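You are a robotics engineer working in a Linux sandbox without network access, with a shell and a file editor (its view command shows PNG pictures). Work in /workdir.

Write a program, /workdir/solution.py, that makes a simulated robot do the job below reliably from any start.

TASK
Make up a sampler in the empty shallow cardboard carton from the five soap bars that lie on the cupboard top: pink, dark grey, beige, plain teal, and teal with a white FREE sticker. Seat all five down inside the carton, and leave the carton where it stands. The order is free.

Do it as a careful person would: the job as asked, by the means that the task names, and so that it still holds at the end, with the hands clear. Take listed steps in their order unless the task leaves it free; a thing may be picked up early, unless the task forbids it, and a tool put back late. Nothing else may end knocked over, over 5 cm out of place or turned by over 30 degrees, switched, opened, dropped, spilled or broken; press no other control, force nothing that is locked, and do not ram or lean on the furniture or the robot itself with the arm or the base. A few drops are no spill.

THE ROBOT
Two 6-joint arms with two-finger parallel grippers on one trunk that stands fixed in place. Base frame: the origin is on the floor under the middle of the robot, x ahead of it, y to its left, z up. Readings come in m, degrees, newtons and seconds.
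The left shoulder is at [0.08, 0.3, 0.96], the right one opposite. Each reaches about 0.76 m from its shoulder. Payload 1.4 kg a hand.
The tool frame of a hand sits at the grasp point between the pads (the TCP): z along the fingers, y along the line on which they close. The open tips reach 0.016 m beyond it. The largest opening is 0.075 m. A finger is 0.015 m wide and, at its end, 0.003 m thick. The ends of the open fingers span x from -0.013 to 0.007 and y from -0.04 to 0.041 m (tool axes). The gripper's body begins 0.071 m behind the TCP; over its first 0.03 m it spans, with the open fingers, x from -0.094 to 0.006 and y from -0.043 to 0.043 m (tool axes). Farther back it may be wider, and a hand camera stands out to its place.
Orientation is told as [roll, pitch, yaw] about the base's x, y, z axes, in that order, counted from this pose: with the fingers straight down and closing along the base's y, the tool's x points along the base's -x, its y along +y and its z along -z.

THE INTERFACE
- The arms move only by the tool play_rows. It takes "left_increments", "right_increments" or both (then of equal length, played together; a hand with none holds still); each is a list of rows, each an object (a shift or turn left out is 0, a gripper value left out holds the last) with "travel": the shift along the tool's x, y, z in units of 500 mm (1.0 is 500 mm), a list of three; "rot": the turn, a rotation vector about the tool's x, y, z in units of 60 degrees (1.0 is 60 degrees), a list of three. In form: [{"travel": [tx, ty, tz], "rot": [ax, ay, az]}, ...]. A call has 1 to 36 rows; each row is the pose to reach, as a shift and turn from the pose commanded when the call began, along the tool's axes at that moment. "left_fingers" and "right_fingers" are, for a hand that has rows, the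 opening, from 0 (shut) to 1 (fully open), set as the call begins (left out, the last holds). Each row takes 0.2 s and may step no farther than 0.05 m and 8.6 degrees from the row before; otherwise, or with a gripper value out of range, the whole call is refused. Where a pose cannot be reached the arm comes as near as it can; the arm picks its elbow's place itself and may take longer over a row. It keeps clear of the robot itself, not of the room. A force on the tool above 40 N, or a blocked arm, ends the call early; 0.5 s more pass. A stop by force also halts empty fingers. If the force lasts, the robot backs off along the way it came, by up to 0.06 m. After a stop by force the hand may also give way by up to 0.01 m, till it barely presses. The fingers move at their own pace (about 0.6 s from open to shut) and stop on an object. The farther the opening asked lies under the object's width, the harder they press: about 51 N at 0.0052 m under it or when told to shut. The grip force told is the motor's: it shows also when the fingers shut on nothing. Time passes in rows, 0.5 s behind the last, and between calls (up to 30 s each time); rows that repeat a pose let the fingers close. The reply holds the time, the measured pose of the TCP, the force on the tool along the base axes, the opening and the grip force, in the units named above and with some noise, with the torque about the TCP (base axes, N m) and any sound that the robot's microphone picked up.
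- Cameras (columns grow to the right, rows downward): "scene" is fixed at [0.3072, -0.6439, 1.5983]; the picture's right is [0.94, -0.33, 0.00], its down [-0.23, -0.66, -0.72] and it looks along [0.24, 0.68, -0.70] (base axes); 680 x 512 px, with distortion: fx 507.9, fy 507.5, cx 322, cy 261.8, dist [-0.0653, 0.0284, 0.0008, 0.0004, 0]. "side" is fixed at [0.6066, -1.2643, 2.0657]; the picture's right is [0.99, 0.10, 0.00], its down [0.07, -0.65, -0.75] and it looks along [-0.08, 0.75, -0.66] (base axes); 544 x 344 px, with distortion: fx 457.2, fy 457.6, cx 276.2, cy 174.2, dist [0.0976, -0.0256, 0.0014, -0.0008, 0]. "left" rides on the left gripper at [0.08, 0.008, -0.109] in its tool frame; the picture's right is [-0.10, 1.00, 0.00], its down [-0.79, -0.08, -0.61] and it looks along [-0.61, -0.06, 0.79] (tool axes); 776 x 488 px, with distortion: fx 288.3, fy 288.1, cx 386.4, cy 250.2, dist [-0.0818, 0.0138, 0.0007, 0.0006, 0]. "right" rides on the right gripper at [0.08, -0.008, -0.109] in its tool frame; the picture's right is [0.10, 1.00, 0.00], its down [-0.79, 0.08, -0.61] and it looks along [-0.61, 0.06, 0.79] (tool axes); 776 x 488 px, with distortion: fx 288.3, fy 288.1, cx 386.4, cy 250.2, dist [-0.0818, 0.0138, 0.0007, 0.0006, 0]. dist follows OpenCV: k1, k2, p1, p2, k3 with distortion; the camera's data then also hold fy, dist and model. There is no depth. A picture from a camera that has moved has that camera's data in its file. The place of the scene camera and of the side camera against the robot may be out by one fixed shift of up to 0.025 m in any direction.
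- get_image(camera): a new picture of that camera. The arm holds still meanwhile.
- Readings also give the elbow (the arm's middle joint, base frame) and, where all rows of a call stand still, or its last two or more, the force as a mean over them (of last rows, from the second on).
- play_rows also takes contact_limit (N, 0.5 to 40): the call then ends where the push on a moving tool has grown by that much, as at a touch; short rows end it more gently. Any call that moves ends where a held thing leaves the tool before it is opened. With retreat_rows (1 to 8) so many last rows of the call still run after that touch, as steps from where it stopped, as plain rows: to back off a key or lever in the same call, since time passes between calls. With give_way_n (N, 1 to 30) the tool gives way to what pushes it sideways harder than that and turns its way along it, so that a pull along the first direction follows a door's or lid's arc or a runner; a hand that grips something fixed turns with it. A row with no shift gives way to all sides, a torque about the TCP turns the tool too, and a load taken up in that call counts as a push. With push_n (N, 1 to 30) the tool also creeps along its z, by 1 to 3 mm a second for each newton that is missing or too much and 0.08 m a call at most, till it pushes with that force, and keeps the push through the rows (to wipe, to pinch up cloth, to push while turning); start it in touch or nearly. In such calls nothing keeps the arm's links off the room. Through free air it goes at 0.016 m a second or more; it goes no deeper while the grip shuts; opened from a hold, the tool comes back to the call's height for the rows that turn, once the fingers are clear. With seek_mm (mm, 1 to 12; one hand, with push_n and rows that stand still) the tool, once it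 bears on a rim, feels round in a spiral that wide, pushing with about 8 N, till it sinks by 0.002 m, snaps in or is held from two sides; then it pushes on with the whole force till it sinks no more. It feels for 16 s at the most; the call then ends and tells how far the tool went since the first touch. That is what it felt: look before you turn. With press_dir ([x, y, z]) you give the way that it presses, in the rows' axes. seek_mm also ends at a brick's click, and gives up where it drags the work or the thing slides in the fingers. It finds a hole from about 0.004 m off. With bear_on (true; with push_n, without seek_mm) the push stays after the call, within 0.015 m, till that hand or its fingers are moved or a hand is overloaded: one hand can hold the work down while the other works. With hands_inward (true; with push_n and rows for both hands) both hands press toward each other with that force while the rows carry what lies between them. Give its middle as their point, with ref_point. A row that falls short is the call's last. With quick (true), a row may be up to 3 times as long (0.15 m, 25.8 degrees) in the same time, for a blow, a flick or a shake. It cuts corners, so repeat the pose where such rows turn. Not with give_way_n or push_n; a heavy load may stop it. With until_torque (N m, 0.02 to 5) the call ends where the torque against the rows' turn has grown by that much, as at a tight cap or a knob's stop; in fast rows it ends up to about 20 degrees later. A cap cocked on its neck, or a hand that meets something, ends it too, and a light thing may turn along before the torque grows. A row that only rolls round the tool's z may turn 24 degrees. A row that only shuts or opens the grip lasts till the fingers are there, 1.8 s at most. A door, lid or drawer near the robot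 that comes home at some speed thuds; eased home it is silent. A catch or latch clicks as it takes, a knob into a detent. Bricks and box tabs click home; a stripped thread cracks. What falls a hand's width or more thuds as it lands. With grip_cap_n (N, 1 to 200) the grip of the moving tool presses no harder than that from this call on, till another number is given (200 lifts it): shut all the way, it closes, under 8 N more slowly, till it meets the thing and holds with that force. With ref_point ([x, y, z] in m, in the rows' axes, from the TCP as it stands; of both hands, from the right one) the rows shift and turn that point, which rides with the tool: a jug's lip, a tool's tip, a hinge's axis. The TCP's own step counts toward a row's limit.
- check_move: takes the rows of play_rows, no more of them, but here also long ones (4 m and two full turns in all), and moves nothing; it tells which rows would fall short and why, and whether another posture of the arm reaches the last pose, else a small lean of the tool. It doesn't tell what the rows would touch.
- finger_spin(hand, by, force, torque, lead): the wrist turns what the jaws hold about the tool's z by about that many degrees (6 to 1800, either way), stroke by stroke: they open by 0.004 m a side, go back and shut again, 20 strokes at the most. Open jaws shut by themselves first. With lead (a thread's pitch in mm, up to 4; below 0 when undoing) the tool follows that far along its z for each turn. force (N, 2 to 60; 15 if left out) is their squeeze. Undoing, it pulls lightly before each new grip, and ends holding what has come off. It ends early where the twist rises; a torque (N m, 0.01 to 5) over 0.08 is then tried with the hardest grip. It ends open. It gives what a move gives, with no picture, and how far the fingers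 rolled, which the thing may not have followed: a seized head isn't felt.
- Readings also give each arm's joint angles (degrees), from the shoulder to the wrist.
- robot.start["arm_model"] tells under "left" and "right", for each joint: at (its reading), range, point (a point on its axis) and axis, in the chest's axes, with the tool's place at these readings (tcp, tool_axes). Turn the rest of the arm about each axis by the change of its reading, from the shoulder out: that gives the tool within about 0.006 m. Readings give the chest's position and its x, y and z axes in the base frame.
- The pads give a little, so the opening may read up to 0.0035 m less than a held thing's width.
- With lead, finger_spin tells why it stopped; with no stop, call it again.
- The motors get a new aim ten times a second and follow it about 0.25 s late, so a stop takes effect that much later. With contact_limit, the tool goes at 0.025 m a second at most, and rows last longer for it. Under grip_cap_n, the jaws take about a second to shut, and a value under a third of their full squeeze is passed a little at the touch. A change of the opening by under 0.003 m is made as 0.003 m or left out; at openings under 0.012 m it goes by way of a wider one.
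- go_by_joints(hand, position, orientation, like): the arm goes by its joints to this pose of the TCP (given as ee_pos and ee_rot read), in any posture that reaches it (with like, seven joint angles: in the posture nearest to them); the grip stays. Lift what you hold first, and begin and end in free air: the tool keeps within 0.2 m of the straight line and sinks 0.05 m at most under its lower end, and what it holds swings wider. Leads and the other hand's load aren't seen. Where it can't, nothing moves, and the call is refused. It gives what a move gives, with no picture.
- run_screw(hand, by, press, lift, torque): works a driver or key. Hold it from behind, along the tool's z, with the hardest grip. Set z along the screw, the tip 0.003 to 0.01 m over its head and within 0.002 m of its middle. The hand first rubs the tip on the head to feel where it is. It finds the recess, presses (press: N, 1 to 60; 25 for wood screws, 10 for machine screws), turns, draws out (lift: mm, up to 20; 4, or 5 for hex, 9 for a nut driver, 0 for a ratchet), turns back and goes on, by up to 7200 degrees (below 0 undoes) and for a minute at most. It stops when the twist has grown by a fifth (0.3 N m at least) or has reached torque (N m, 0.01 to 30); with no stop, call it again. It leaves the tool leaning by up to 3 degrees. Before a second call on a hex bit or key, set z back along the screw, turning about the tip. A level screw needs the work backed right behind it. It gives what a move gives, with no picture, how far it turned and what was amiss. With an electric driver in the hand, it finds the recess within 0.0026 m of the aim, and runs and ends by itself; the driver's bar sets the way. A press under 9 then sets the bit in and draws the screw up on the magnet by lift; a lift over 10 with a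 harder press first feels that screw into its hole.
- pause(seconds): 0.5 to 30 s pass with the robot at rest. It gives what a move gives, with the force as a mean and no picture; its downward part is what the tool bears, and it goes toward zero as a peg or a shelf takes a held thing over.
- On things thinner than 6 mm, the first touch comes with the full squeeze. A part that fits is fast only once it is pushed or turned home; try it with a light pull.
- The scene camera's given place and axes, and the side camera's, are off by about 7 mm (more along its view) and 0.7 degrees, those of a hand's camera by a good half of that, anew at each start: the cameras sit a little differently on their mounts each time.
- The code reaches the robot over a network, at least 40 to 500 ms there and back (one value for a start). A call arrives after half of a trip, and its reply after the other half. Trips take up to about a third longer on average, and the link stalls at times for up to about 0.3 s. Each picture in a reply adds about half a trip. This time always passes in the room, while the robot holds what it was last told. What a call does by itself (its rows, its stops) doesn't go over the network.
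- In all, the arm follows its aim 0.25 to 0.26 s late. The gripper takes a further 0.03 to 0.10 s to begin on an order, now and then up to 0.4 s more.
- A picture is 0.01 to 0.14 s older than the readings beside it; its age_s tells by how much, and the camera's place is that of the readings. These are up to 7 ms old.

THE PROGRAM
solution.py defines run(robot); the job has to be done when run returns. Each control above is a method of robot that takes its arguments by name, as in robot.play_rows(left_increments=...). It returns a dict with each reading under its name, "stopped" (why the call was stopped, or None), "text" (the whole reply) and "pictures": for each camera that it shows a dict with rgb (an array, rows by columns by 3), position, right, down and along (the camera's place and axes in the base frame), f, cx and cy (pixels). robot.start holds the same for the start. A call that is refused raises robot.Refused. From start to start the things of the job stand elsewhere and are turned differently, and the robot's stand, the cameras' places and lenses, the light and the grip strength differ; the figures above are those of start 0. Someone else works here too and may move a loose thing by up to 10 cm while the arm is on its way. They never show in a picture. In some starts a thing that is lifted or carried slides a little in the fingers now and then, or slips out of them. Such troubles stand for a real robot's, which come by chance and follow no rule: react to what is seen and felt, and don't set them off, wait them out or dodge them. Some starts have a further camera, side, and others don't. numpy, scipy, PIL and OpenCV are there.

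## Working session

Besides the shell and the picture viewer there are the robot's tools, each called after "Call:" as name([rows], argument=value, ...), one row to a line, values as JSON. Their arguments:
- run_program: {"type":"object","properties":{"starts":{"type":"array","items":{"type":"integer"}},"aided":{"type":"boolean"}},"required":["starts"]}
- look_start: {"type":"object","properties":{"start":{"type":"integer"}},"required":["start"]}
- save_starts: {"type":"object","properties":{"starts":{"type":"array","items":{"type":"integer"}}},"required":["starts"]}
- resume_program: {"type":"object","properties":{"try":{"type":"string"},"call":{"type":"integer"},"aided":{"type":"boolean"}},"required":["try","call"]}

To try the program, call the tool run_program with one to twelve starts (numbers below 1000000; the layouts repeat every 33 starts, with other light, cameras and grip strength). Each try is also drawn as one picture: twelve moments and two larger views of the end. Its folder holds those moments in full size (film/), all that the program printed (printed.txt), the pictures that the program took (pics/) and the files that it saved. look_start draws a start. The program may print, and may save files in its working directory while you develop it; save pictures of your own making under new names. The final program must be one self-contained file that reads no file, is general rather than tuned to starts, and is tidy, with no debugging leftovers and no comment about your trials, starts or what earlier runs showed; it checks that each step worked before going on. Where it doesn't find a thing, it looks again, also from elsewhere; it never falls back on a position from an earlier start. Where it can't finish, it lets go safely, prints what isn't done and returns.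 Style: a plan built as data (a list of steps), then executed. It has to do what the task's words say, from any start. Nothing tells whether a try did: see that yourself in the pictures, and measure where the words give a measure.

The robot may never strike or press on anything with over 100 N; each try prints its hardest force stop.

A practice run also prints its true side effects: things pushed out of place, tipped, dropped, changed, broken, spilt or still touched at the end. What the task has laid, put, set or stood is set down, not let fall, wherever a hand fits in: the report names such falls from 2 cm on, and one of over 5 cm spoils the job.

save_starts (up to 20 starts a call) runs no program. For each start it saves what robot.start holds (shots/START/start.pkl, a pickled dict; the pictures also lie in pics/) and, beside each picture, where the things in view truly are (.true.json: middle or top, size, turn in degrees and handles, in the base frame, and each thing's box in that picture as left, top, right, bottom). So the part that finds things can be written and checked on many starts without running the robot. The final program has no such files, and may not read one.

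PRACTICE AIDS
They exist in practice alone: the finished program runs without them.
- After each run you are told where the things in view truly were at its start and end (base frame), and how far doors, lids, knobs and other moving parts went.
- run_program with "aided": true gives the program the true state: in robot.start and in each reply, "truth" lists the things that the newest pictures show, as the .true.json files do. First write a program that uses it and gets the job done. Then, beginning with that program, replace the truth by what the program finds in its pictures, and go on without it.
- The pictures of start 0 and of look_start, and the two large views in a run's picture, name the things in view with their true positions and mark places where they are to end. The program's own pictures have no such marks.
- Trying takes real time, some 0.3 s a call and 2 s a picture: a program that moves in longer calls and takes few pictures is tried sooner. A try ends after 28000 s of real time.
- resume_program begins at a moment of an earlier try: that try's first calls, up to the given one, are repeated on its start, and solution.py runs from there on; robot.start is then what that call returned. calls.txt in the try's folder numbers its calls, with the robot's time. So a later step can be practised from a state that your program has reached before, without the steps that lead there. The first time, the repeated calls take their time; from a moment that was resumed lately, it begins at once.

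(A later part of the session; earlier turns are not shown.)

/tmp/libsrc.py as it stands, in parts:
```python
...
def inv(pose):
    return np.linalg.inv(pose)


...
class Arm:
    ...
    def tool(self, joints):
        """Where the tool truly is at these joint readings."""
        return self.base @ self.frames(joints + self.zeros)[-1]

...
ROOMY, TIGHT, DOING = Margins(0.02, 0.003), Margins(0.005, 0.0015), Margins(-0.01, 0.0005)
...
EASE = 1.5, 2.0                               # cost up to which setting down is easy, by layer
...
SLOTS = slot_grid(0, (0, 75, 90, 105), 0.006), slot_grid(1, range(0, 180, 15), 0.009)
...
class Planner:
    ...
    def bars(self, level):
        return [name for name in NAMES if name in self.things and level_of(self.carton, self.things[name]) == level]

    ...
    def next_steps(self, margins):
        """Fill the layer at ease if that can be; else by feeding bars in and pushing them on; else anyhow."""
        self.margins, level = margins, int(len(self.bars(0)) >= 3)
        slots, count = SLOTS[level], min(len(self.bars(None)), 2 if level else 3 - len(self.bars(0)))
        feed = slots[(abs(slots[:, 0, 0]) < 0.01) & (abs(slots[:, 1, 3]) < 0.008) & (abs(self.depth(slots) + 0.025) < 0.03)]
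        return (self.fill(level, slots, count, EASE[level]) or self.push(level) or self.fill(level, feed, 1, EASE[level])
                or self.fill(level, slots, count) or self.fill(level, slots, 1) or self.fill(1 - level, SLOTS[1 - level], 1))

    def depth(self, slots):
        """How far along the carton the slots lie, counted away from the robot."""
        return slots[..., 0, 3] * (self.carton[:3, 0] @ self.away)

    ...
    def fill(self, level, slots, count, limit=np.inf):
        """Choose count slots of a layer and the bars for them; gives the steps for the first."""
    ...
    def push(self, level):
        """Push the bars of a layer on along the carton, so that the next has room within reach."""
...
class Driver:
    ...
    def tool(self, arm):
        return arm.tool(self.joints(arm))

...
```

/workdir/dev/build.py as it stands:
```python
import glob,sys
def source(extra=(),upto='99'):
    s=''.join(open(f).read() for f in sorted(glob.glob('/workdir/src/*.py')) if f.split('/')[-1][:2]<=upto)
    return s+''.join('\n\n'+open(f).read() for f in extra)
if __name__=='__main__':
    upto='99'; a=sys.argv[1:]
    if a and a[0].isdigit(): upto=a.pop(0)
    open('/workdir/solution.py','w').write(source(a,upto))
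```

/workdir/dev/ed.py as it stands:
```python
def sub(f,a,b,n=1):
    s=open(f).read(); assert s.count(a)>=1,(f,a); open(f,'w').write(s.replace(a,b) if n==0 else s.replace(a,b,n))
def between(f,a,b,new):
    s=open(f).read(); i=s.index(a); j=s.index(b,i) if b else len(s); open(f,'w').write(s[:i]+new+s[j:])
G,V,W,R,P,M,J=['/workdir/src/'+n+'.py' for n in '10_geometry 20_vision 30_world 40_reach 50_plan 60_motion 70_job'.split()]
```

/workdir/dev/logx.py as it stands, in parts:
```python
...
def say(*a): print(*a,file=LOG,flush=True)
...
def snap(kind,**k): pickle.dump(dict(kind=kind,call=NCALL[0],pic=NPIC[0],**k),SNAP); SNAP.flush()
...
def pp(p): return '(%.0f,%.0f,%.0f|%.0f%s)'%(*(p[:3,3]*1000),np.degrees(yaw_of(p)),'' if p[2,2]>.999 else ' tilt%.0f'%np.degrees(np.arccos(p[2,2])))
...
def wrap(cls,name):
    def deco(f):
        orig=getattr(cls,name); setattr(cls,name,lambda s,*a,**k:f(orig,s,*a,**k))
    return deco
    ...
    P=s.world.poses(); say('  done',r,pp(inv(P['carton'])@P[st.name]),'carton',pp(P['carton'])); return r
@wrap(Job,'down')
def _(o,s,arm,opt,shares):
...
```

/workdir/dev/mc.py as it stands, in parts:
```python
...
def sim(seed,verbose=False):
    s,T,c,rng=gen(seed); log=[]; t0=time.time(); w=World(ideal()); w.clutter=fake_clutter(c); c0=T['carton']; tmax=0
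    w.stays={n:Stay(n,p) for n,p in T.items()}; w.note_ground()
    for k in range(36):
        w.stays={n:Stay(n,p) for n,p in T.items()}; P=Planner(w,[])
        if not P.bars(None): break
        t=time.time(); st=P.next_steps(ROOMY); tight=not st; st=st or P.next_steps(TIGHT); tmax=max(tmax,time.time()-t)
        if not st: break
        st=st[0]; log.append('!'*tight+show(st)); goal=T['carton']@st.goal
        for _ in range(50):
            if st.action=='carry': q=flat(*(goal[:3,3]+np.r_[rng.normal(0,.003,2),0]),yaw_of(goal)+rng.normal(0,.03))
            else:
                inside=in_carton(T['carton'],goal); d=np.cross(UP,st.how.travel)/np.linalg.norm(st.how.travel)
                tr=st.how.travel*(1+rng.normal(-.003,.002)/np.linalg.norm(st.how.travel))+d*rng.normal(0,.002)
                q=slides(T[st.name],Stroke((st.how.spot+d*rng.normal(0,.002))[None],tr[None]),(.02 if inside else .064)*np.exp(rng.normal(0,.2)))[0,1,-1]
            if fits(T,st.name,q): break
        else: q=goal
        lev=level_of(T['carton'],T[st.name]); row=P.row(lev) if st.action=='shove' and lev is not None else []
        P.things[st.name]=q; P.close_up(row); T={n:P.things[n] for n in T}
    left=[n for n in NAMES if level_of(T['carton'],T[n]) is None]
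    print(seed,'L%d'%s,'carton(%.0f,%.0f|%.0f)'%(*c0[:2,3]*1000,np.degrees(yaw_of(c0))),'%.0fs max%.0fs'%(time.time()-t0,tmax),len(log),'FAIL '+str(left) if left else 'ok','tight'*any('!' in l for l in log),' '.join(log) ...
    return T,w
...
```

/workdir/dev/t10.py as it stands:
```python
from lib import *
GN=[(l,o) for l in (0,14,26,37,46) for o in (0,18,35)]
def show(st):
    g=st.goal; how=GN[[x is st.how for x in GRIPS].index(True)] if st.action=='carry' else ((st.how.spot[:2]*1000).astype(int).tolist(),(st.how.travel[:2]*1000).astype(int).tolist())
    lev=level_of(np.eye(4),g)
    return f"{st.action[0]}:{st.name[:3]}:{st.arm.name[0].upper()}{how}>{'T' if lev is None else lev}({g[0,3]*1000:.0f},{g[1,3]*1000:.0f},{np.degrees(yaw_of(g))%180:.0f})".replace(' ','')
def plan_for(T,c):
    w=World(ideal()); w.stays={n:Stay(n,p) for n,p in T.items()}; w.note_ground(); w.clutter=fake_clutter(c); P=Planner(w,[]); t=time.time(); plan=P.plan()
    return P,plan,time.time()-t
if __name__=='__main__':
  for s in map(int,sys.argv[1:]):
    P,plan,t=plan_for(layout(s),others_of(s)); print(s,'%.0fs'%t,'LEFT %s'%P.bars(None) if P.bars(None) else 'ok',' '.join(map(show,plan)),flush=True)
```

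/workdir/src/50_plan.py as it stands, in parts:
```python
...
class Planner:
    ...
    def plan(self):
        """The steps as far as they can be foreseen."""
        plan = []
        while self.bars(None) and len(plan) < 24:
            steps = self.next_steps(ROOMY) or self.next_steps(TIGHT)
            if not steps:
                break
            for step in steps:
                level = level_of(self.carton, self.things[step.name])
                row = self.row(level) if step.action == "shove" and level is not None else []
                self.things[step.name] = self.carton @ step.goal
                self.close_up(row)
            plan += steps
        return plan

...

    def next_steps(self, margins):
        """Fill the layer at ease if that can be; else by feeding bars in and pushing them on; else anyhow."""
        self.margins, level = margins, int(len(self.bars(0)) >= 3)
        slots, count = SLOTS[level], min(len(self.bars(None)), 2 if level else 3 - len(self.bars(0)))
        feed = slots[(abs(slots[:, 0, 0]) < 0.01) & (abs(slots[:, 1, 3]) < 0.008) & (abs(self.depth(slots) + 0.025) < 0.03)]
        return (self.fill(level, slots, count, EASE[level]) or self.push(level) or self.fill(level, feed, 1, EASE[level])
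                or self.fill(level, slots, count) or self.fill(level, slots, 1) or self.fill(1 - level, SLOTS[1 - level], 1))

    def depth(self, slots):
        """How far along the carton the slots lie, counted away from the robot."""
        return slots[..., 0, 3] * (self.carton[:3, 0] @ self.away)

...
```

```bash
cd /workdir/dev; python3 - <<'E'
from ed import *
sub(P,"steps = self.next_steps(ROOMY) or self.next_steps(TIGHT)","steps = self.next_steps()")
between(P,"    def next_steps(","    def depth(",'''    def next_steps(self):
        """Fill the layer at ease if that can be; else by feeding bars in and pushing them on; else anyhow."""
        level = int(len(self.bars(0)) >= 3)
        slots, count = SLOTS[level], min(len(self.bars(None)), 2 if level else 3 - len(self.bars(0)))
        feed = slots[(abs(slots[:, 0, 0]) < 0.01) & (abs(slots[:, 1, 3]) < 0.008) & (abs(self.depth(slots) + 0.025) < 0.03)]
        for self.margins in (ROOMY, TIGHT):
            steps = (self.fill(level, slots, count, EASE[level]) or self.push(level)
                     or self.fill(level, feed, 1, EASE[level]) or self.fill(level, slots, count)
                     or self.fill(level, feed, 1))
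            if steps:
                return steps
        return self.fill(level, slots, 1) or self.fill(1 - level, SLOTS[1 - level], 1)

''')
sub('mc.py',"st=P.next_steps(ROOMY); tight=not st; st=st or P.next_steps(TIGHT);","st=P.next_steps(); tight=P.margins is TIGHT;")
sub('logx.py',"@wrap(Job,'down')",'''@wrap(Job,'release')
def _(o,s,arm,name,opt,slot):
    c=s.things['carton']; bar=s.drive.tool(arm)@inv(s.grip); say('  release aim',pp(inv(c)@slot),'believed',pp(inv(c)@bar)); snap('release',name=name,believed=inv(c)@bar,aim=inv(c)@slot); o(s,arm,name,opt,slot)
@wrap(Job,'down')''')
E
export OMP_NUM_THREADS=1 OPENBLAS_NUM_THREADS=1; python3 mc.py v 34 & python3 mc.py v 14 13; wait; python3 build.py logx.py
```

```text
14 L17 carton(700,-61|17) 15s max9s 2 FAIL ['pink', 'beige', 'plain teal'] tight !c:dar:R(46,0)>0(-60,-6,180) !c:sti:R(46,0)>1(-52,-9,15)
34 L0 carton(687,11|104) 17s max2s 15 ok tight c:pin:L(46,0)>0(41,-0,90) s:pin:L([-8,29],[5,-29])>0(14,1,91) s:pin:L([-6,29],[8,-39])>0(-24,4,89) s:pin:L([-7,29],[7,-29])>0(-52,2,91) s:pin:L([-7,29],[2,-11])>0(-61,2,90) c:bei:L(46,0)>0(41,-0,90) s:bei:L([-6,29],[9,-38])>0(2,2,89) s:bei:L([-12,29],[2,-19])>0(-13,1,91) !s:bei:L([-33,26],[4,-11])>0(-15,-5,90) c:pla:L(46,35)>0(58,-0,90) s:sti:R([18,-56],[40,80])>T(-265,92,23) s:sti:R([-43,40],[1,-39])>T(-298,85,32) c:sti:R(46,35)>1(-56,0,90) c:dar:R(37,0)>T(-150,189,36) c:dar:L(46,35)>1(44,0,75)
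13 L17 carton(691,-81|161) 19s max3s 15 ok  c:sti:R(46,0)>0(47,0,90) s:sti:R([-26,15],[33,-22])>0(4,1,96) s:sti:R([-29,8],[38,-10])>0(-36,1,94) s:sti:R([-28,10],[37,-14])>0(-73,3,88) s:sti:R([-32,1],[19,-3])>0(-88,-0,89) c:dar:R(46,0)>0(47,0,90) s:dar:R([-29,9],[38,-12])>0(8,2,91) s:dar:R([-28,11],[27,-10])>0(-20,4,88) c:bei:R(46,35)>0(64,0,90) c:pin:L(0,0)>T(298,-214,59) c:pin:R(46,35)>1(-34,0,60) s:pla:L([-14,57],[-45,-77])>T(69,-277,142) s:pla:L([10,41],[-77,-46])>T(107,-216,171) c:pla:L(46,0)>T(202,-121,39) c:pla:R(46,0)>1(60,0,60)
```

Call:
run_program(starts=[0,17,3,4,16], aided=true)

```text
start 0: the program ran to its end; ended at 979 s after 502 calls; force stops 0; side effects: none; picture: runs/017_start0/film.png
truly, at the start (base frame, m): soap bar middle [0.476, 0.223, 0.87], turned 94.0 degrees; soap carton middle [0.67, 0.019, 0.891], turned 8.0 degrees; soap bar middle [0.494, -0.327, 0.87], turned -94.0 degrees; soap bar middle [0.586, 0.347, 0.87], turned 12.0 degrees; soap bar middle [0.726, 0.278, 0.87], turned -88.0 degrees; stickered soap bar middle [0.606, -0.298, 0.87], turned 69.0 degrees; right cupboard door middle [0.431, -0.424, 0.67], turned to 0.0 degrees (shut 0.0, open 108.0); left cupboard door middle [0.431, 0.124, 0.67], turned to 0.0 degrees (shut 0.0, open 108.0); kitchen scale tare button middle [0.514, -0.565, 0.879], slid to -0.0 (shut 0.0, open 0.002); kitchen scale middle [0.6, -0.51, 0.869], turned -90.0 degrees; rubber stamp middle [0.802, -0.35, 0.899], turned -90.0 degrees
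truly, at the end (base frame, m): soap bar middle [0.763, 0.034, 0.874], turned 97.0 degrees; soap carton middle [0.671, 0.019, 0.891], turned 8.0 degrees; soap bar middle [0.631, 0.025, 0.874], turned 95.0 degrees; soap bar middle [0.694, 0.021, 0.874], turned -85.0 degrees; soap bar middle [0.707, 0.022, 0.895], turned -90.0 degrees; stickered soap bar middle [0.63, 0.013, 0.895], turned 82.0 degrees; kitchen scale tare button middle [0.514, -0.565, 0.879], slid to -0.0 (shut 0.0, open 0.002); kitchen scale middle [0.6, -0.51, 0.869], turned -90.0 degrees; right cupboard door middle [0.431, -0.424, 0.67], turned to 0.0 degrees (shut 0.0, open 108.0)
truly, parts that move: right cupboard door turns from 0 (shut) to 108 (open) degrees: 0 at the start, 0 to 0 on the way, 0 at the end; left cupboard door turns from 0 (shut) to 108 (open) degrees: 0 at the start, 0 to 0 on the way, 0 at the end; kitchen scale tare button slides from 0 (shut) to 2 (open) mm: -0 at the start, -0 to -0 on the way, -0 at the end
Planning anew: the pink bar did not slide.
Planning anew: there is no way to take the stickered teal bar.
Planning anew: the right arm was stopped: stopped in row 3 (right hand): the held thing left the tool; the commanded pose is now the measured one.
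All five bars are seated in the carton.

start 17: the program ran to its end; ended at 791 s after 480 calls; force stops 0; side effects: none; picture: runs/017_start17/film.png
truly, at the start (base frame, m): soap bar middle [0.529, 0.18, 0.87], turned 4.0 degrees; soap carton middle [0.69, -0.073, 0.891], turned -20.0 degrees; soap bar middle [0.534, -0.373, 0.87], turned -133.0 degrees; soap bar middle [0.491, 0.311, 0.87], turned 29.0 degrees; soap bar middle [0.698, 0.254, 0.87], turned 136.0 degrees; stickered soap bar middle [0.534, -0.261, 0.87], turned -2.0 degrees; right cupboard door middle [0.431, -0.474, 0.67], turned to 0.0 degrees (shut 0.0, open 108.0); left cupboard door middle [0.431, 0.074, 0.67], turned to 0.0 degrees (shut 0.0, open 108.0); kitchen scale middle [0.6, -0.56, 0.869], turned -90.0 degrees; kitchen scale tare button middle [0.514, -0.615, 0.879], slid to -0.0 (shut 0.0, open 0.002); rubber stamp middle [0.802, -0.4, 0.899], turned -90.0 degrees
truly, at the end (base frame, m): soap bar middle [0.636, -0.045, 0.874], turned 68.0 degrees; soap carton middle [0.692, -0.073, 0.891], turned -20.0 degrees; soap bar middle [0.773, -0.11, 0.874], turned -111.0 degrees; soap bar middle [0.719, -0.083, 0.895], turned 54.0 degrees; soap bar middle [0.635, -0.05, 0.895], turned -126.0 degrees; stickered soap bar middle [0.7, -0.082, 0.874], turned 61.0 degrees; kitchen scale tare button middle [0.514, -0.615, 0.879], slid to -0.0 (shut 0.0, open 0.002); kitchen scale middle [0.6, -0.56, 0.869], turned -90.0 degrees
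truly, parts that move: right cupboard door turns from 0 (shut) to 108 (open) degrees: 0 at the start, 0 to 0 on the way, 0 at the end; left cupboard door turns from 0 (shut) to 108 (open) degrees: 0 at the start, 0 to 0 on the way, 0 at the end; kitchen scale tare button slides from 0 (shut) to 2 (open) mm: -0 at the start, -0 to -0 on the way, -0 at the end
Planning anew: the right arm was stopped: stopped in row 6 (right hand): the held thing left the tool; the commanded pose is now the measured one.
Planning anew: there is no way to take the plain teal bar.
All five bars are seated in the carton.

start 3: the program ran to its end; ended at 584 s after 321 calls; force stops 0; side effects: none; picture: runs/017_start3/film.png
truly, at the start (base frame, m): soap bar middle [0.529, 0.178, 0.87], turned -31.0 degrees; soap carton middle [0.623, -0.024, 0.891], turned 10.0 degrees; soap bar middle [0.447, -0.351, 0.87], turned -107.0 degrees; soap bar middle [0.545, 0.29, 0.87], turned 5.0 degrees; soap bar middle [0.66, 0.196, 0.87], turned -78.0 degrees; stickered soap bar middle [0.439, -0.224, 0.87], turned -173.0 degrees; right cupboard door middle [0.381, -0.474, 0.67], turned to 0.0 degrees (shut 0.0, open 108.0); left cupboard door middle [0.381, 0.074, 0.67], turned to 0.0 degrees (shut 0.0, open 108.0); kitchen scale tare button middle [0.464, -0.615, 0.879], slid to -0.0 (shut 0.0, open 0.002); kitchen scale middle [0.55, -0.56, 0.869], turned -90.0 degrees
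truly, at the end (base frame, m): soap bar middle [0.711, -0.011, 0.874], turned -84.0 degrees; soap carton middle [0.627, -0.023, 0.891], turned 10.0 degrees; soap bar middle [0.567, -0.042, 0.874], turned -81.0 degrees; soap bar middle [0.642, -0.03, 0.874], turned -79.0 degrees; soap bar middle [0.563, -0.043, 0.895], turned -80.0 degrees; stickered soap bar middle [0.67, -0.031, 0.895], turned -170.0 degrees; kitchen scale tare button middle [0.464, -0.615, 0.879], slid to -0.0 (shut 0.0, open 0.002); kitchen scale middle [0.55, -0.56, 0.869], turned -90.0 degrees
truly, parts that move: right cupboard door turns from 0 (shut) to 108 (open) degrees: 0 at the start, 0 to 0 on the way, 0 at the end; left cupboard door turns from 0 (shut) to 108 (open) degrees: 0 at the start, 0 to 0 on the way, 0 at the end; kitchen scale tare button slides from 0 (shut) to 2 (open) mm: -0 at the start, -0 to -0 on the way, -0 at the end
Planning anew: the pink is not where it was.
All five bars are seated in the carton.

start 4: the program ran to its end; ended at 658 s after 364 calls; force stops 0; side effects: none; picture: runs/017_start4/film.png
truly, at the start (base frame, m): soap bar middle [0.482, 0.171, 0.87], turned 71.0 degrees; soap carton middle [0.624, -0.063, 0.891], turned 165.0 degrees; soap bar middle [0.653, -0.36, 0.87], turned 3.0 degrees; soap bar middle [0.608, 0.279, 0.87], turned 90.0 degrees; soap bar middle [0.71, 0.127, 0.87], turned -86.0 degrees; stickered soap bar middle [0.49, -0.322, 0.87], turned 82.0 degrees; right cupboard door middle [0.431, -0.474, 0.67], turned to 0.0 degrees (shut 0.0, open 108.0); left cupboard door middle [0.431, 0.074, 0.67], turned to 0.0 degrees (shut 0.0, open 108.0); kitchen scale middle [0.6, -0.56, 0.869], turned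 -90.0 degrees; kitchen scale tare button middle [0.514, -0.615, 0.879], slid to -0.0 (shut 0.0, open 0.002); rubber stamp middle [0.802, -0.4, 0.899], turned -90.0 degrees
truly, at the end (base frame, m): soap bar middle [0.704, -0.095, 0.874], turned 68.0 degrees; soap carton middle [0.627, -0.064, 0.891], turned 165.0 degrees; soap bar middle [0.645, -0.056, 0.874], turned 74.0 degrees; soap bar middle [0.594, -0.038, 0.895], turned 164.0 degrees; soap bar middle [0.689, -0.081, 0.895], turned 58.0 degrees; stickered soap bar middle [0.559, -0.043, 0.874], turned 73.0 degrees; kitchen scale tare button middle [0.514, -0.615, 0.879], slid to -0.0 (shut 0.0, open 0.002); kitchen scale middle [0.6, -0.56, 0.869], turned -90.0 degrees
truly, parts that move: right cupboard door turns from 0 (shut) to 108 (open) degrees: 0 at the start, 0 to 0 on the way, 0 at the end; left cupboard door turns from 0 (shut) to 108 (open) degrees: 0 at the start, 0 to 0 on the way, 0 at the end; kitchen scale tare button slides from 0 (shut) to 2 (open) mm: -0 at the start, -0 to -0 on the way, -0 at the end
All five bars are seated in the carton.

start 16: the program ran to its end; ended at 1513 s after 733 calls; force stops 0; side effects: stock mint was dropped, not set down; picture: runs/017_start16/film.png
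truly, at the start (base frame, m): soap bar middle [0.535, 0.272, 0.87], turned -156.0 degrees; soap carton middle [0.629, 0.046, 0.891], turned -47.0 degrees; soap bar middle [0.654, -0.289, 0.87], turned 32.0 degrees; soap bar middle [0.523, 0.391, 0.87], turned 5.0 degrees; soap bar middle [0.685, 0.27, 0.87], turned 137.0 degrees; stickered soap bar middle [0.505, -0.267, 0.87], turned -105.0 degrees; right cupboard door middle [0.431, -0.374, 0.67], turned to 0.0 degrees (shut 0.0, open 108.0); kitchen scale tare button middle [0.514, -0.515, 0.879], slid to -0.0 (shut 0.0, open 0.002); left cupboard door middle [0.431, 0.174, 0.67], turned to 0.0 degrees (shut 0.0, open 108.0); kitchen scale middle [0.6, -0.46, 0.869], turned -90.0 degrees; rubber stamp middle [0.802, -0.3, 0.899], turned -90.0 degrees
truly, at the end (base frame, m): soap bar middle [0.689, -0.025, 0.874], turned -138.0 degrees; soap carton middle [0.629, 0.043, 0.891], turned -46.0 degrees; soap bar middle [0.689, -0.02, 0.895], turned 41.0 degrees; soap bar middle [0.646, 0.04, 0.874], turned 43.0 degrees; soap bar middle [0.712, 0.165, 0.87], turned -167.0 degrees; stickered soap bar middle [0.589, 0.093, 0.874], turned -137.0 degrees; kitchen scale tare button middle [0.514, -0.515, 0.879], slid to -0.0 (shut 0.0, open 0.002); kitchen scale middle [0.6, -0.46, 0.869], turned -90.0 degrees
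truly, parts that move: right cupboard door turns from 0 (shut) to 108 (open) degrees: 0 at the start, 0 to 0 on the way, 0 at the end; kitchen scale tare button slides from 0 (shut) to 2 (open) mm: -0 at the start, -0 to -0 on the way, -0 at the end; left cupboard door turns from 0 (shut) to 108 (open) degrees: 0 at the start, 0 to 0 on the way, 0 at the end
Planning anew: there is no way to set the stickered teal bar down.
Planning anew: there is no way to set the stickered teal bar down.
Planning anew: there is no way to set the beige bar down.
Planning anew: there is no way to set the beige bar down.
Planning anew: there is no way to set the beige bar down.
Planning anew: the right arm was stopped: stopped in row 6 (right hand): the held thing left the tool; the commanded pose is now the measured one.
Planning anew: the left arm was stopped: stopped in row 8 (left hand): the held thing left the tool; the commanded pose is now the measured one.
Planning anew: the right arm was stopped: stopped in row 6 (right hand): the held thing left the tool; the commanded pose is now the measured one.
Planning anew: there is no way to set the dark grey bar down.
Planning anew: the dark grey is not where it was.
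Not seated in the carton: plain teal.
```

```bash
cd /workdir/runs; grep -vE '^  (look|down|up)' 017_start16/log.txt | cut -c1-250; cat 017_start16/printed.txt | tail -5
```

```text
SURVEY #30 53s tpbc pbc tpbc tc tpb stpc sd s sdc dc sd spd s(510,-272,871|-106) t(694,266,871|137) p(543,269,871|-157) d(658,-295,871|32) b(532,387,871|5) c(638,42,889|133)
PLAN #30 58s c:pin:L(46,0)>0(35,-7,90) s:pin:L([-16,26],[18,-35])>0(-4,0,95) s:pin:L([-20,22],[29,-26])>0(-44,1,88) s:pin:L([-19,23],[25,-30])>0(-83,2,88) c:bei:L(46,18)>0(-0,-7,90) s:bei:L([-14,28],[9,-17])>0(-19,-2,89) c:sti:R(46,18)>0(64,-0,90) c:
STEP #30 t=137 c:pin:L(46,0)>0(35,-7,90)
  release aim (36,-7,-16|90) believed (33,-8,-3|90 tilt14)
  done False (31,-8,-14|90) carton (636,41,890|133)
PLAN #69 26s s:pin:L([-14,28],[18,-35])>0(-7,3,88) s:pin:L([-19,23],[26,-30])>0(-47,4,88) s:pin:L([-26,17],[33,-22])>0(-86,-6,90) c:bei:L(46,0)>0(0,0,90) s:bei:L([-20,22],[20,-22])>0(-30,-0,90) c:sti:R(46,18)>0(47,-7,90) c:pla:L(46,35)>1(-35,0,75) s:
STEP #69 t=212 s:pin:L([-14,28],[18,-35])>0(-7,3,88)
  done False (3,-7,-15|84) carton (636,40,889|133)
PLAN #88 18s s:pin:L([-18,24],[23,-32])>0(-37,-2,84) s:pin:L([-20,22],[23,-32])>0(-76,-2,91) c:bei:L(46,0)>0(-0,0,90) s:bei:L([-20,22],[13,-14])>0(-20,0,90) c:sti:R(46,18)>0(58,0,90) c:pla:L(46,35)>1(-52,0,60) s:dar:R([-41,-42],[31,57])>T(-250,151,69
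STEP #88 t=257 s:pin:L([-18,24],[23,-32])>0(-37,-2,84)
  done False (-35,-1,-16|79) carton (636,40,889|133)
PLAN #105 23s s:pin:L([-18,24],[21,-34])>0(-75,2,86) c:bei:L(46,0)>0(0,0,90) s:bei:L([-20,22],[13,-14])>0(-20,0,90) c:sti:R(46,18)>0(58,0,90) c:pla:L(46,35)>1(-52,0,60) s:dar:R([-41,-42],[30,57])>T(-250,150,69) c:dar:R(46,18)>1(65,0,90) 
STEP #105 t=309 s:pin:L([-18,24],[21,-34])>0(-75,2,86)
  done False (-75,8,-15|82) carton (636,40,889|133)
PLAN #123 21s s:pin:L([-34,13],[15,-13])>0(-92,0,91) c:sti:R(46,0)>0(-18,0,90) c:bei:L(46,0)>0(58,0,90) c:pla:L(46,35)>1(-52,0,60) s:dar:R([-41,-42],[30,57])>T(-250,150,69) c:dar:R(46,18)>1(65,0,90) 
STEP #123 t=356 s:pin:L([-34,13],[15,-13])>0(-92,0,91)
  done False (-93,4,-16|89) carton (636,40,889|133)
PLAN #140 22s c:sti:R(46,0)>0(-18,0,90) c:bei:L(46,0)>0(58,-0,90) c:pla:L(46,35)>1(-52,-0,60) s:dar:R([-41,-42],[30,57])>T(-250,151,69) c:dar:R(46,35)>1(65,-7,90) 
STEP #140 t=403 c:sti:R(46,0)>0(-18,0,90)
  release aim (-144,305,-20|122) believed (-145,305,-19|122)
  TROUBLE #164 Outdated there is no way to set the stickered teal bar down w 0.0745
PLAN #166 14s c:sti:R(46,0)>0(-18,0,90) c:bei:L(46,0)>0(58,0,90) c:pla:L(46,35)>1(-52,0,60) s:dar:R([-41,-42],[30,57])>T(-250,150,70) c:dar:R(46,35)>1(65,-7,90) 
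STEP #166 t=453 c:sti:R(46,0)>0(-18,0,90)
  release aim (-143,306,-20|123) believed (-144,306,-17|116)
  TROUBLE #189 Outdated there is no way to set the stickered teal bar down w 0.0747
PLAN #191 13s c:bei:L(37,0)>T(11,161,47) c:bei:R(46,0)>0(-18,0,90) c:sti:R(46,18)>0(64,0,90) c:pla:L(46,35)>1(-52,0,60) s:dar:R([-40,-43],[30,57])>T(-249,150,70) c:dar:R(46,35)>1(65,-7,90) 
STEP #191 t=499 c:bei:L(37,0)>T(11,161,47)
  release aim (10,161,-20|-133) believed (10,161,-19|-133)
  done True (11,159,-18|-133) carton (636,41,889|133)
STEP #219 t=533 c:bei:R(46,0)>0(-18,0,90)
  release aim (11,159,-19|-133) believed (11,158,-19|-133)
  TROUBLE #241 Outdated there is no way to set the beige bar down w 0.0745
PLAN #243 16s c:bei:R(46,0)>0(-18,-0,90) c:sti:R(46,18)>0(58,0,90) c:pla:L(46,35)>1(-52,-0,60) s:dar:R([-41,-42],[30,57])>T(-249,150,70) c:dar:R(46,35)>1(65,-7,90) 
STEP #243 t=579 c:bei:R(46,0)>0(-18,-0,90)
  release aim (12,158,-20|-133) believed (10,154,-14|-133)
  TROUBLE #266 Outdated there is no way to set the beige bar down w 0.0750
PLAN #268 14s c:bei:L(37,0)>T(12,161,47) c:bei:R(46,0)>0(-18,-0,90) c:sti:R(46,18)>0(64,-0,90) c:pla:L(46,35)>1(-52,-0,60) s:dar:R([-41,-42],[30,57])>T(-249,150,70) c:dar:R(46,35)>1(65,-7,90) 
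STEP #268 t=627 c:bei:L(37,0)>T(12,161,47)
  release aim (12,160,-19|-133) believed (13,161,-19|-133)
  done True (13,162,-19|-133) carton (637,39,889|133)
STEP #297 t=667 c:bei:R(46,0)>0(-18,-0,90)
  release aim (13,162,-20|-133) believed (13,162,-18|-133)
  TROUBLE #320 Outdated there is no way to set the beige bar down w 0.0745
PLAN #322 18s c:bei:L(37,0)>T(13,160,47) c:bei:R(46,0)>0(-18,0,90) c:sti:R(46,18)>0(64,0,90) c:pla:L(46,35)>1(-52,-0,60) s:dar:R([-41,-42],[30,57])>T(-249,149,70) c:dar:R(46,35)>1(65,-7,90) 
STEP #322 t=715 c:bei:L(37,0)>T(13,160,47)
  release aim (13,161,-20|-133) believed (11,159,-19|-133)
  done True (15,158,-19|-134) carton (637,39,889|133)
STEP #353 t=750 c:bei:R(46,0)>0(-18,0,90)
  TROUBLE #367 Trouble the right arm was stopped: stopped in row 6 (right hand): the held thing left the tool; the commanded pose is  w 0.0000
SURVEY #394 20s pbtc pc tc ptc pbtc pbstc bsdc pbsc sdc pdc pbsd pbsdc p(695,-33,874|-139) b(514,-56,870|5) s(508,-274,870|-111) t(693,262,870|136) d(658,-297,871|31) c(637,37,889|133)
PLAN #394 14s c:bei:R(46,18)>0(-12,-7,90) c:sti:R(46,18)>0(64,-0,90) c:pla:L(46,35)>1(-52,0,60) s:dar:R([-41,-42],[31,57])>T(-249,149,69) c:dar:R(46,35)>1(65,-7,90) 
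STEP #394 t=830 c:bei:R(46,18)>0(-12,-7,90)
  release aim (-12,-8,-15|90) believed (-12,-8,-6|-90 tilt20)
  done False (-14,-13,-18|-91) carton (637,37,889|133)
PLAN #424 13s c:sti:R(46,18)>0(64,0,90) c:pla:L(46,35)>1(-52,0,60) s:dar:R([-41,-42],[31,57])>T(-249,149,70) c:dar:R(46,35)>1(65,-7,90) 
STEP #424 t=885 c:sti:R(46,18)>0(64,0,90)
  release aim (66,-1,-15|90) believed (64,-2,-14|90)
  done False (64,-2,-15|90 tilt3) carton (636,37,890|133)
PLAN #455 12s c:pla:L(46,35)>1(-52,0,60) s:dar:R([-41,-42],[30,57])>T(-249,149,70) c:dar:R(46,35)>1(65,-7,90) 
STEP #455 t=938 c:pla:L(46,35)>1(-52,0,60)
  TROUBLE #471 Trouble the left arm was stopped: stopped in row 8 (left hand): the held thing left the tool; the commanded pose is no w 0.0000
SURVEY #498 24s bsptc bsptc btc bsptc bsptc bsptc bspdc bpc dc bspdc bspd bspd b(653,31,874|42) s(596,84,874|-137) p(695,-34,874|-139) t(697,176,870|-139) d(657,-298,871|31) c(636,35,889|133)
PLAN #498 177s s:dar:R([-41,-42],[31,57])>T(-246,150,69) c:dar:R(46,35)>1(-37,-0,90) s:pla:L([2,42],[61,-21])>T(21,-161,61) s:dar:L([-20,22],[27,-29])>1(-77,-0,90) s:dar:L([-20,22],[8,-8])>1(-89,-0,90) LEFT
STEP #498 t=1196 s:dar:R([-41,-42],[31,57])>T(-246,150,69)
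  done False (-256,157,-19|-107) carton (636,35,889|133)
PLAN #515 161s c:dar:R(46,35)>1(-37,0,90) s:pla:L([2,42],[61,-21])>T(21,-161,61) s:dar:L([-20,22],[27,-29])>1(-77,0,90) s:dar:L([-20,22],[8,-8])>1(-89,-0,90) LEFT
STEP #515 t=1399 c:dar:R(46,35)>1(-37,0,90)
  TROUBLE #529 Trouble the right arm was stopped: stopped in row 6 (right hand): the held thing left the tool; the commanded pose is  w 0.0000
SURVEY #556 23s bsptc bsptc btc bsptc bsptc bsptc bspdc - dc bspdc bspd bspd b(652,31,874|42) s(596,84,874|-138) p(695,-34,874|-139) t(697,176,870|-139) d(681,-270,871|26) c(636,35,889|133)
PLAN #556 182s c:dar:R(46,0)>1(-37,7,90) s:pla:L([2,42],[61,-21])>T(21,-162,61) s:dar:L([-23,20],[27,-29])>1(-77,3,98) s:dar:L([-19,24],[10,-4])>1(-87,3,90) LEFT
STEP #556 t=1665 c:dar:R(46,0)>1(-37,7,90)
  release aim (-253,175,-20|-107) believed (-254,176,-18|-107)
  TROUBLE #580 Outdated there is no way to set the dark grey bar down w 0.0745
PLAN #582 158s c:dar:R(46,18)>1(-19,0,90) s:pla:L([2,42],[61,-21])>T(21,-162,61) s:dar:L([-20,22],[27,-29])>1(-59,-0,90) s:dar:L([-20,22],[20,-21])>1(-89,-0,90) LEFT
STEP #582 t=1876 c:dar:R(46,18)>1(-19,0,90)
  release aim (-19,-1,4|90) believed (-19,-0,17|-90 tilt20)
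  done False (-22,3,7|-91) carton (635,35,890|133)
PLAN #618 185s s:pla:L([2,42],[61,-21])>T(21,-161,61) s:dar:L([-20,22],[26,-29])>1(-62,4,89) s:dar:L([-20,22],[13,-14])>1(-82,4,89) s:dar:L([-29,14],[10,-6])>1(-94,0,90) LEFT
STEP #618 t=2117 s:pla:L([2,42],[61,-21])>T(21,-161,61)
  done False (32,-144,-20|60) carton (635,35,890|133)
PLAN #638 180s s:dar:L([-20,22],[26,-29])>1(-63,1,89) s:dar:L([-20,22],[13,-14])>1(-83,1,89) s:dar:L([-29,14],[10,-6])>1(-94,-2,91) LEFT
STEP #638 t=2342 s:dar:L([-20,22],[26,-29])>1(-63,1,89)
  TROUBLE #659 Trouble the dark grey is not where it was w 0.0750
SURVEY #686 26s dsc dstbc tc dstbc dstc dstbc dsbc d c dsb dsb dsbc d(675,-16,895|32) s(594,84,874|-137) t(718,156,870|-167) b(651,31,874|43 tilt4) c(635,34,889|133) p(693,-34,874|-139)
PLAN #686 122s s:dar:R([-31,16],[21,-20])>1(-91,-5,92) LEFT
STEP #686 t=2575 s:dar:R([-31,16],[21,-20])>1(-91,-5,92)
  done False (-87,0,6|-92) carton (635,34,889|133)
PLAN #705 75s  LEFT
SURVEY #731 22s bdsc bdstc btc bdstc bdstc bdstc bdsc bd c bds bds bds b(651,31,874|42) d(694,-30,895|41) s(595,84,874|-138) t(718,156,870|-167) c(635,34,889|133) p(693,-35,874|-139)
PLAN #731 71s  LEFT
END #733 t=2853
Planning anew: the left arm was stopped: stopped in row 8 (left hand): the held thing left the tool; the commanded pose is now the measured one.
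Planning anew: the right arm was stopped: stopped in row 6 (right hand): the held thing left the tool; the commanded pose is now the measured one.
Planning anew: there is no way to set the dark grey bar down.
Planning anew: the dark grey is not where it was.
Not seated in the carton: plain teal.
```

```bash
cd /workdir/runs; grep -B7 "held thing left" 01[67]_*/log.txt | cut -c1-200 | grep -vE "look" ; echo; sed -n '/STEP #140/,/PLAN #191/p' 017_start16/log.txt | cut -c1-170
```

```text
016_start4/log.txt-  done False (-32,-11,-16|-88) carton (661,-59,890|170)
016_start4/log.txt-PLAN #228 8s c:dar:R(46,18)>0(53,-7,90) s:bei:L([0,57],[-45,-77])>T(119,-244,124) c:bei:L(37,0)>T(162,-213,50) c:bei:R(46,35)>1(-27,0,75) s:pla:L([28,32],[-89,-6])>T(48,-159,135) c:
016_start4/log.txt-STEP #228 t=509 c:dar:R(46,18)>0(53,-7,90)
016_start4/log.txt-  down #238 cost 0.2 lean 46 slack 0.83 0,0,-1 1,0,1 -1,0,-1 F [ 3.3 -0.3  1.5]
016_start4/log.txt-  up w 0.0605 -8,0,-25 
016_start4/log.txt:  TROUBLE #241 Trouble the right arm was stopped: stopped in row 5 (right hand): the held thing left the tool; the commanded pose is  w 0.0000
--
017_start0/log.txt-  done False (-74,-258,-19|50) carton (669,16,890|7)
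017_start0/log.txt-PLAN #430 0s c:sti:R(46,0)>1(-53,0,75) 
017_start0/log.txt-STEP #430 t=914 c:sti:R(46,0)>1(-53,0,75)
017_start0/log.txt-  down #439 cost 0.0 lean 46 slack 0.52 -1,0,-1 2,0,4 0,0,0 F [2.7 0.2 0.2]
017_start0/log.txt-  up w 0.0605  
017_start0/log.txt:  TROUBLE #441 Trouble the right arm was stopped: stopped in row 3 (right hand): the held thing left the tool; the commanded pose is  w 0.0000
--
017_start16/log.txt-  done True (15,158,-19|-134) carton (637,39,889|133)
017_start16/log.txt-STEP #353 t=750 c:bei:R(46,0)>0(-18,0,90)
017_start16/log.txt-  down #364 cost 0.0 lean 46 slack 0.97 0,0,0 0,-1,0 0,0,0 F [-0.5  0.9  2.1]
017_start16/log.txt-  up w 0.0605 -7,-5,-26 
017_start16/log.txt:  TROUBLE #367 Trouble the right arm was stopped: stopped in row 6 (right hand): the held thing left the tool; the commanded pose is  w 0.0000
--
017_start16/log.txt-  done False (64,-2,-15|90 tilt3) carton (636,37,890|133)
017_start16/log.txt-PLAN #455 12s c:pla:L(46,35)>1(-52,0,60) s:dar:R([-41,-42],[30,57])>T(-249,149,70) c:dar:R(46,35)>1(65,-7,90) 
017_start16/log.txt-STEP #455 t=938 c:pla:L(46,35)>1(-52,0,60)
017_start16/log.txt-  down #467 cost 0.4 lean 46 slack 0.24 -1,-1,-2 0,0,2 1,-1,3 0,-1,-2 -1,-1,-3 F [-6.9 -1.1 -1.2]
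017_start16/log.txt-  up w 0.0605 -5,0,-27 -2,0,-1 
017_start16/log.txt:  TROUBLE #471 Trouble the left arm was stopped: stopped in row 8 (left hand): the held thing left the tool; the commanded pose is no w 0.0000
--
017_start16/log.txt-  done False (-256,157,-19|-107) carton (636,35,889|133)
017_start16/log.txt-PLAN #515 161s c:dar:R(46,35)>1(-37,0,90) s:pla:L([2,42],[61,-21])>T(21,-161,61) s:dar:L([-20,22],[27,-29])>1(-77,0,90) s:dar:L([-20,22],[8,-8])>1(-89,-0,90) LEFT
017_start16/log.txt-STEP #515 t=1399 c:dar:R(46,35)>1(-37,0,90)
017_start16/log.txt-  down #526 cost 0.4 lean 46 slack 0.50 0,0,-3 1,0,5 1,0,7 0,0,-1 F [-4.2  0.4  0.9]
017_start16/log.txt-  up w 0.0605 -8,0,-19 
017_start16/log.txt:  TROUBLE #529 Trouble the right arm was stopped: stopped in row 6 (right hand): the held thing left the tool; the commanded pose is  w 0.0000
--
017_start17/log.txt-PLAN #30 52s c:dar:R(46,0)>0(53,-7,90) s:dar:R([-26,16],[32,-23])>0(14,0,95) s:dar:R([-28,11],[38,-10])>0(-26,1,88) s:dar:R([-28,11],[36,-15])>0(-66,2,88) s:dar:R([-29,9],[11,-4])>
017_start17/log.txt-STEP #30 t=135 c:dar:R(46,0)>0(53,-7,90)
017_start17/log.txt-  down #43 cost 0.0 lean 46 slack 0.67 0,1,-1 0,-1,-1 -1,0,1 F [-2.1  0.4  1.5]
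017_start17/log.txt-  up w 0.0603 -7,2,-17 
017_start17/log.txt:  TROUBLE #46 Trouble the right arm was stopped: stopped in row 6 (right hand): the held thing left the tool; the commanded pose is  w 0.0000

STEP #140 t=403 c:sti:R(46,0)>0(-18,0,90)
  look #144 s1.7 d2.4 c1.3 wob 1.4
  look #147 s1.5 d1.3 c1.4 wob 0.9
  down #150 cost 0.3 lean 46 slack 0.54 -2,1,0 2,0,4 1,1,0 F [-0.4 -1.   1.7]
  up w 0.0605 -6,0,-16 0,-2,-5 0,0,0 
  down #160 cost 0.3 lean 46 slack 0.54 0,-1,5 -2,1,1 3,1,3 1,1,1 1,0,0 F [ 0.9 -0.2  0.7]
  release aim (-144,305,-20|122) believed (-145,305,-19|122)
  up w 0.0665 -2,1,-8 0,1,-1 
  TROUBLE #164 Outdated there is no way to set the stickered teal bar down w 0.0745
PLAN #166 14s c:sti:R(46,0)>0(-18,0,90) c:bei:L(46,0)>0(58,0,90) c:pla:L(46,35)>1(-52,0,60) s:dar:R([-41,-42],[30,57])>T(-250,150,70) c:dar:R(46,35)>1(65,-7,90) 
STEP #166 t=453 c:sti:R(46,0)>0(-18,0,90)
  look #169 d1.6 c0.6 s+ wob 1.2
  look #173 d0.9 c1.0 s1.0 wob 1.0
  down #178 cost 0.4 lean 46 slack 0.60 0,0,5 -1,0,-1 2,-1,3 -1,0,-2 0,1,-1 F [ 4.4 -1.5  1.1]
  up w 0.0607 -7,1,-17 1,-1,0 
  down #185 cost 0.4 lean 46 slack 0.60 2,0,6 2,-1,9 -1,0,-2 1,0,1 F [-0.6  0.  -0.3]
  release aim (-143,306,-20|123) believed (-144,306,-17|116)
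  up w 0.0668 -2,0,-7 0,0,-2 
  TROUBLE #189 Outdated there is no way to set the stickered teal bar down w 0.0747
PLAN #191 13s c:bei:L(37,0)>T(11,161,47) c:bei:R(46,0)>0(-18,0,90) c:sti:R(46,18)>0(64,0,90) c:pla:L(46,35)>1(-52,0,60) s:dar:R([-40,-43],[30,57])>T(-249,150,70) c:dar:R(
```

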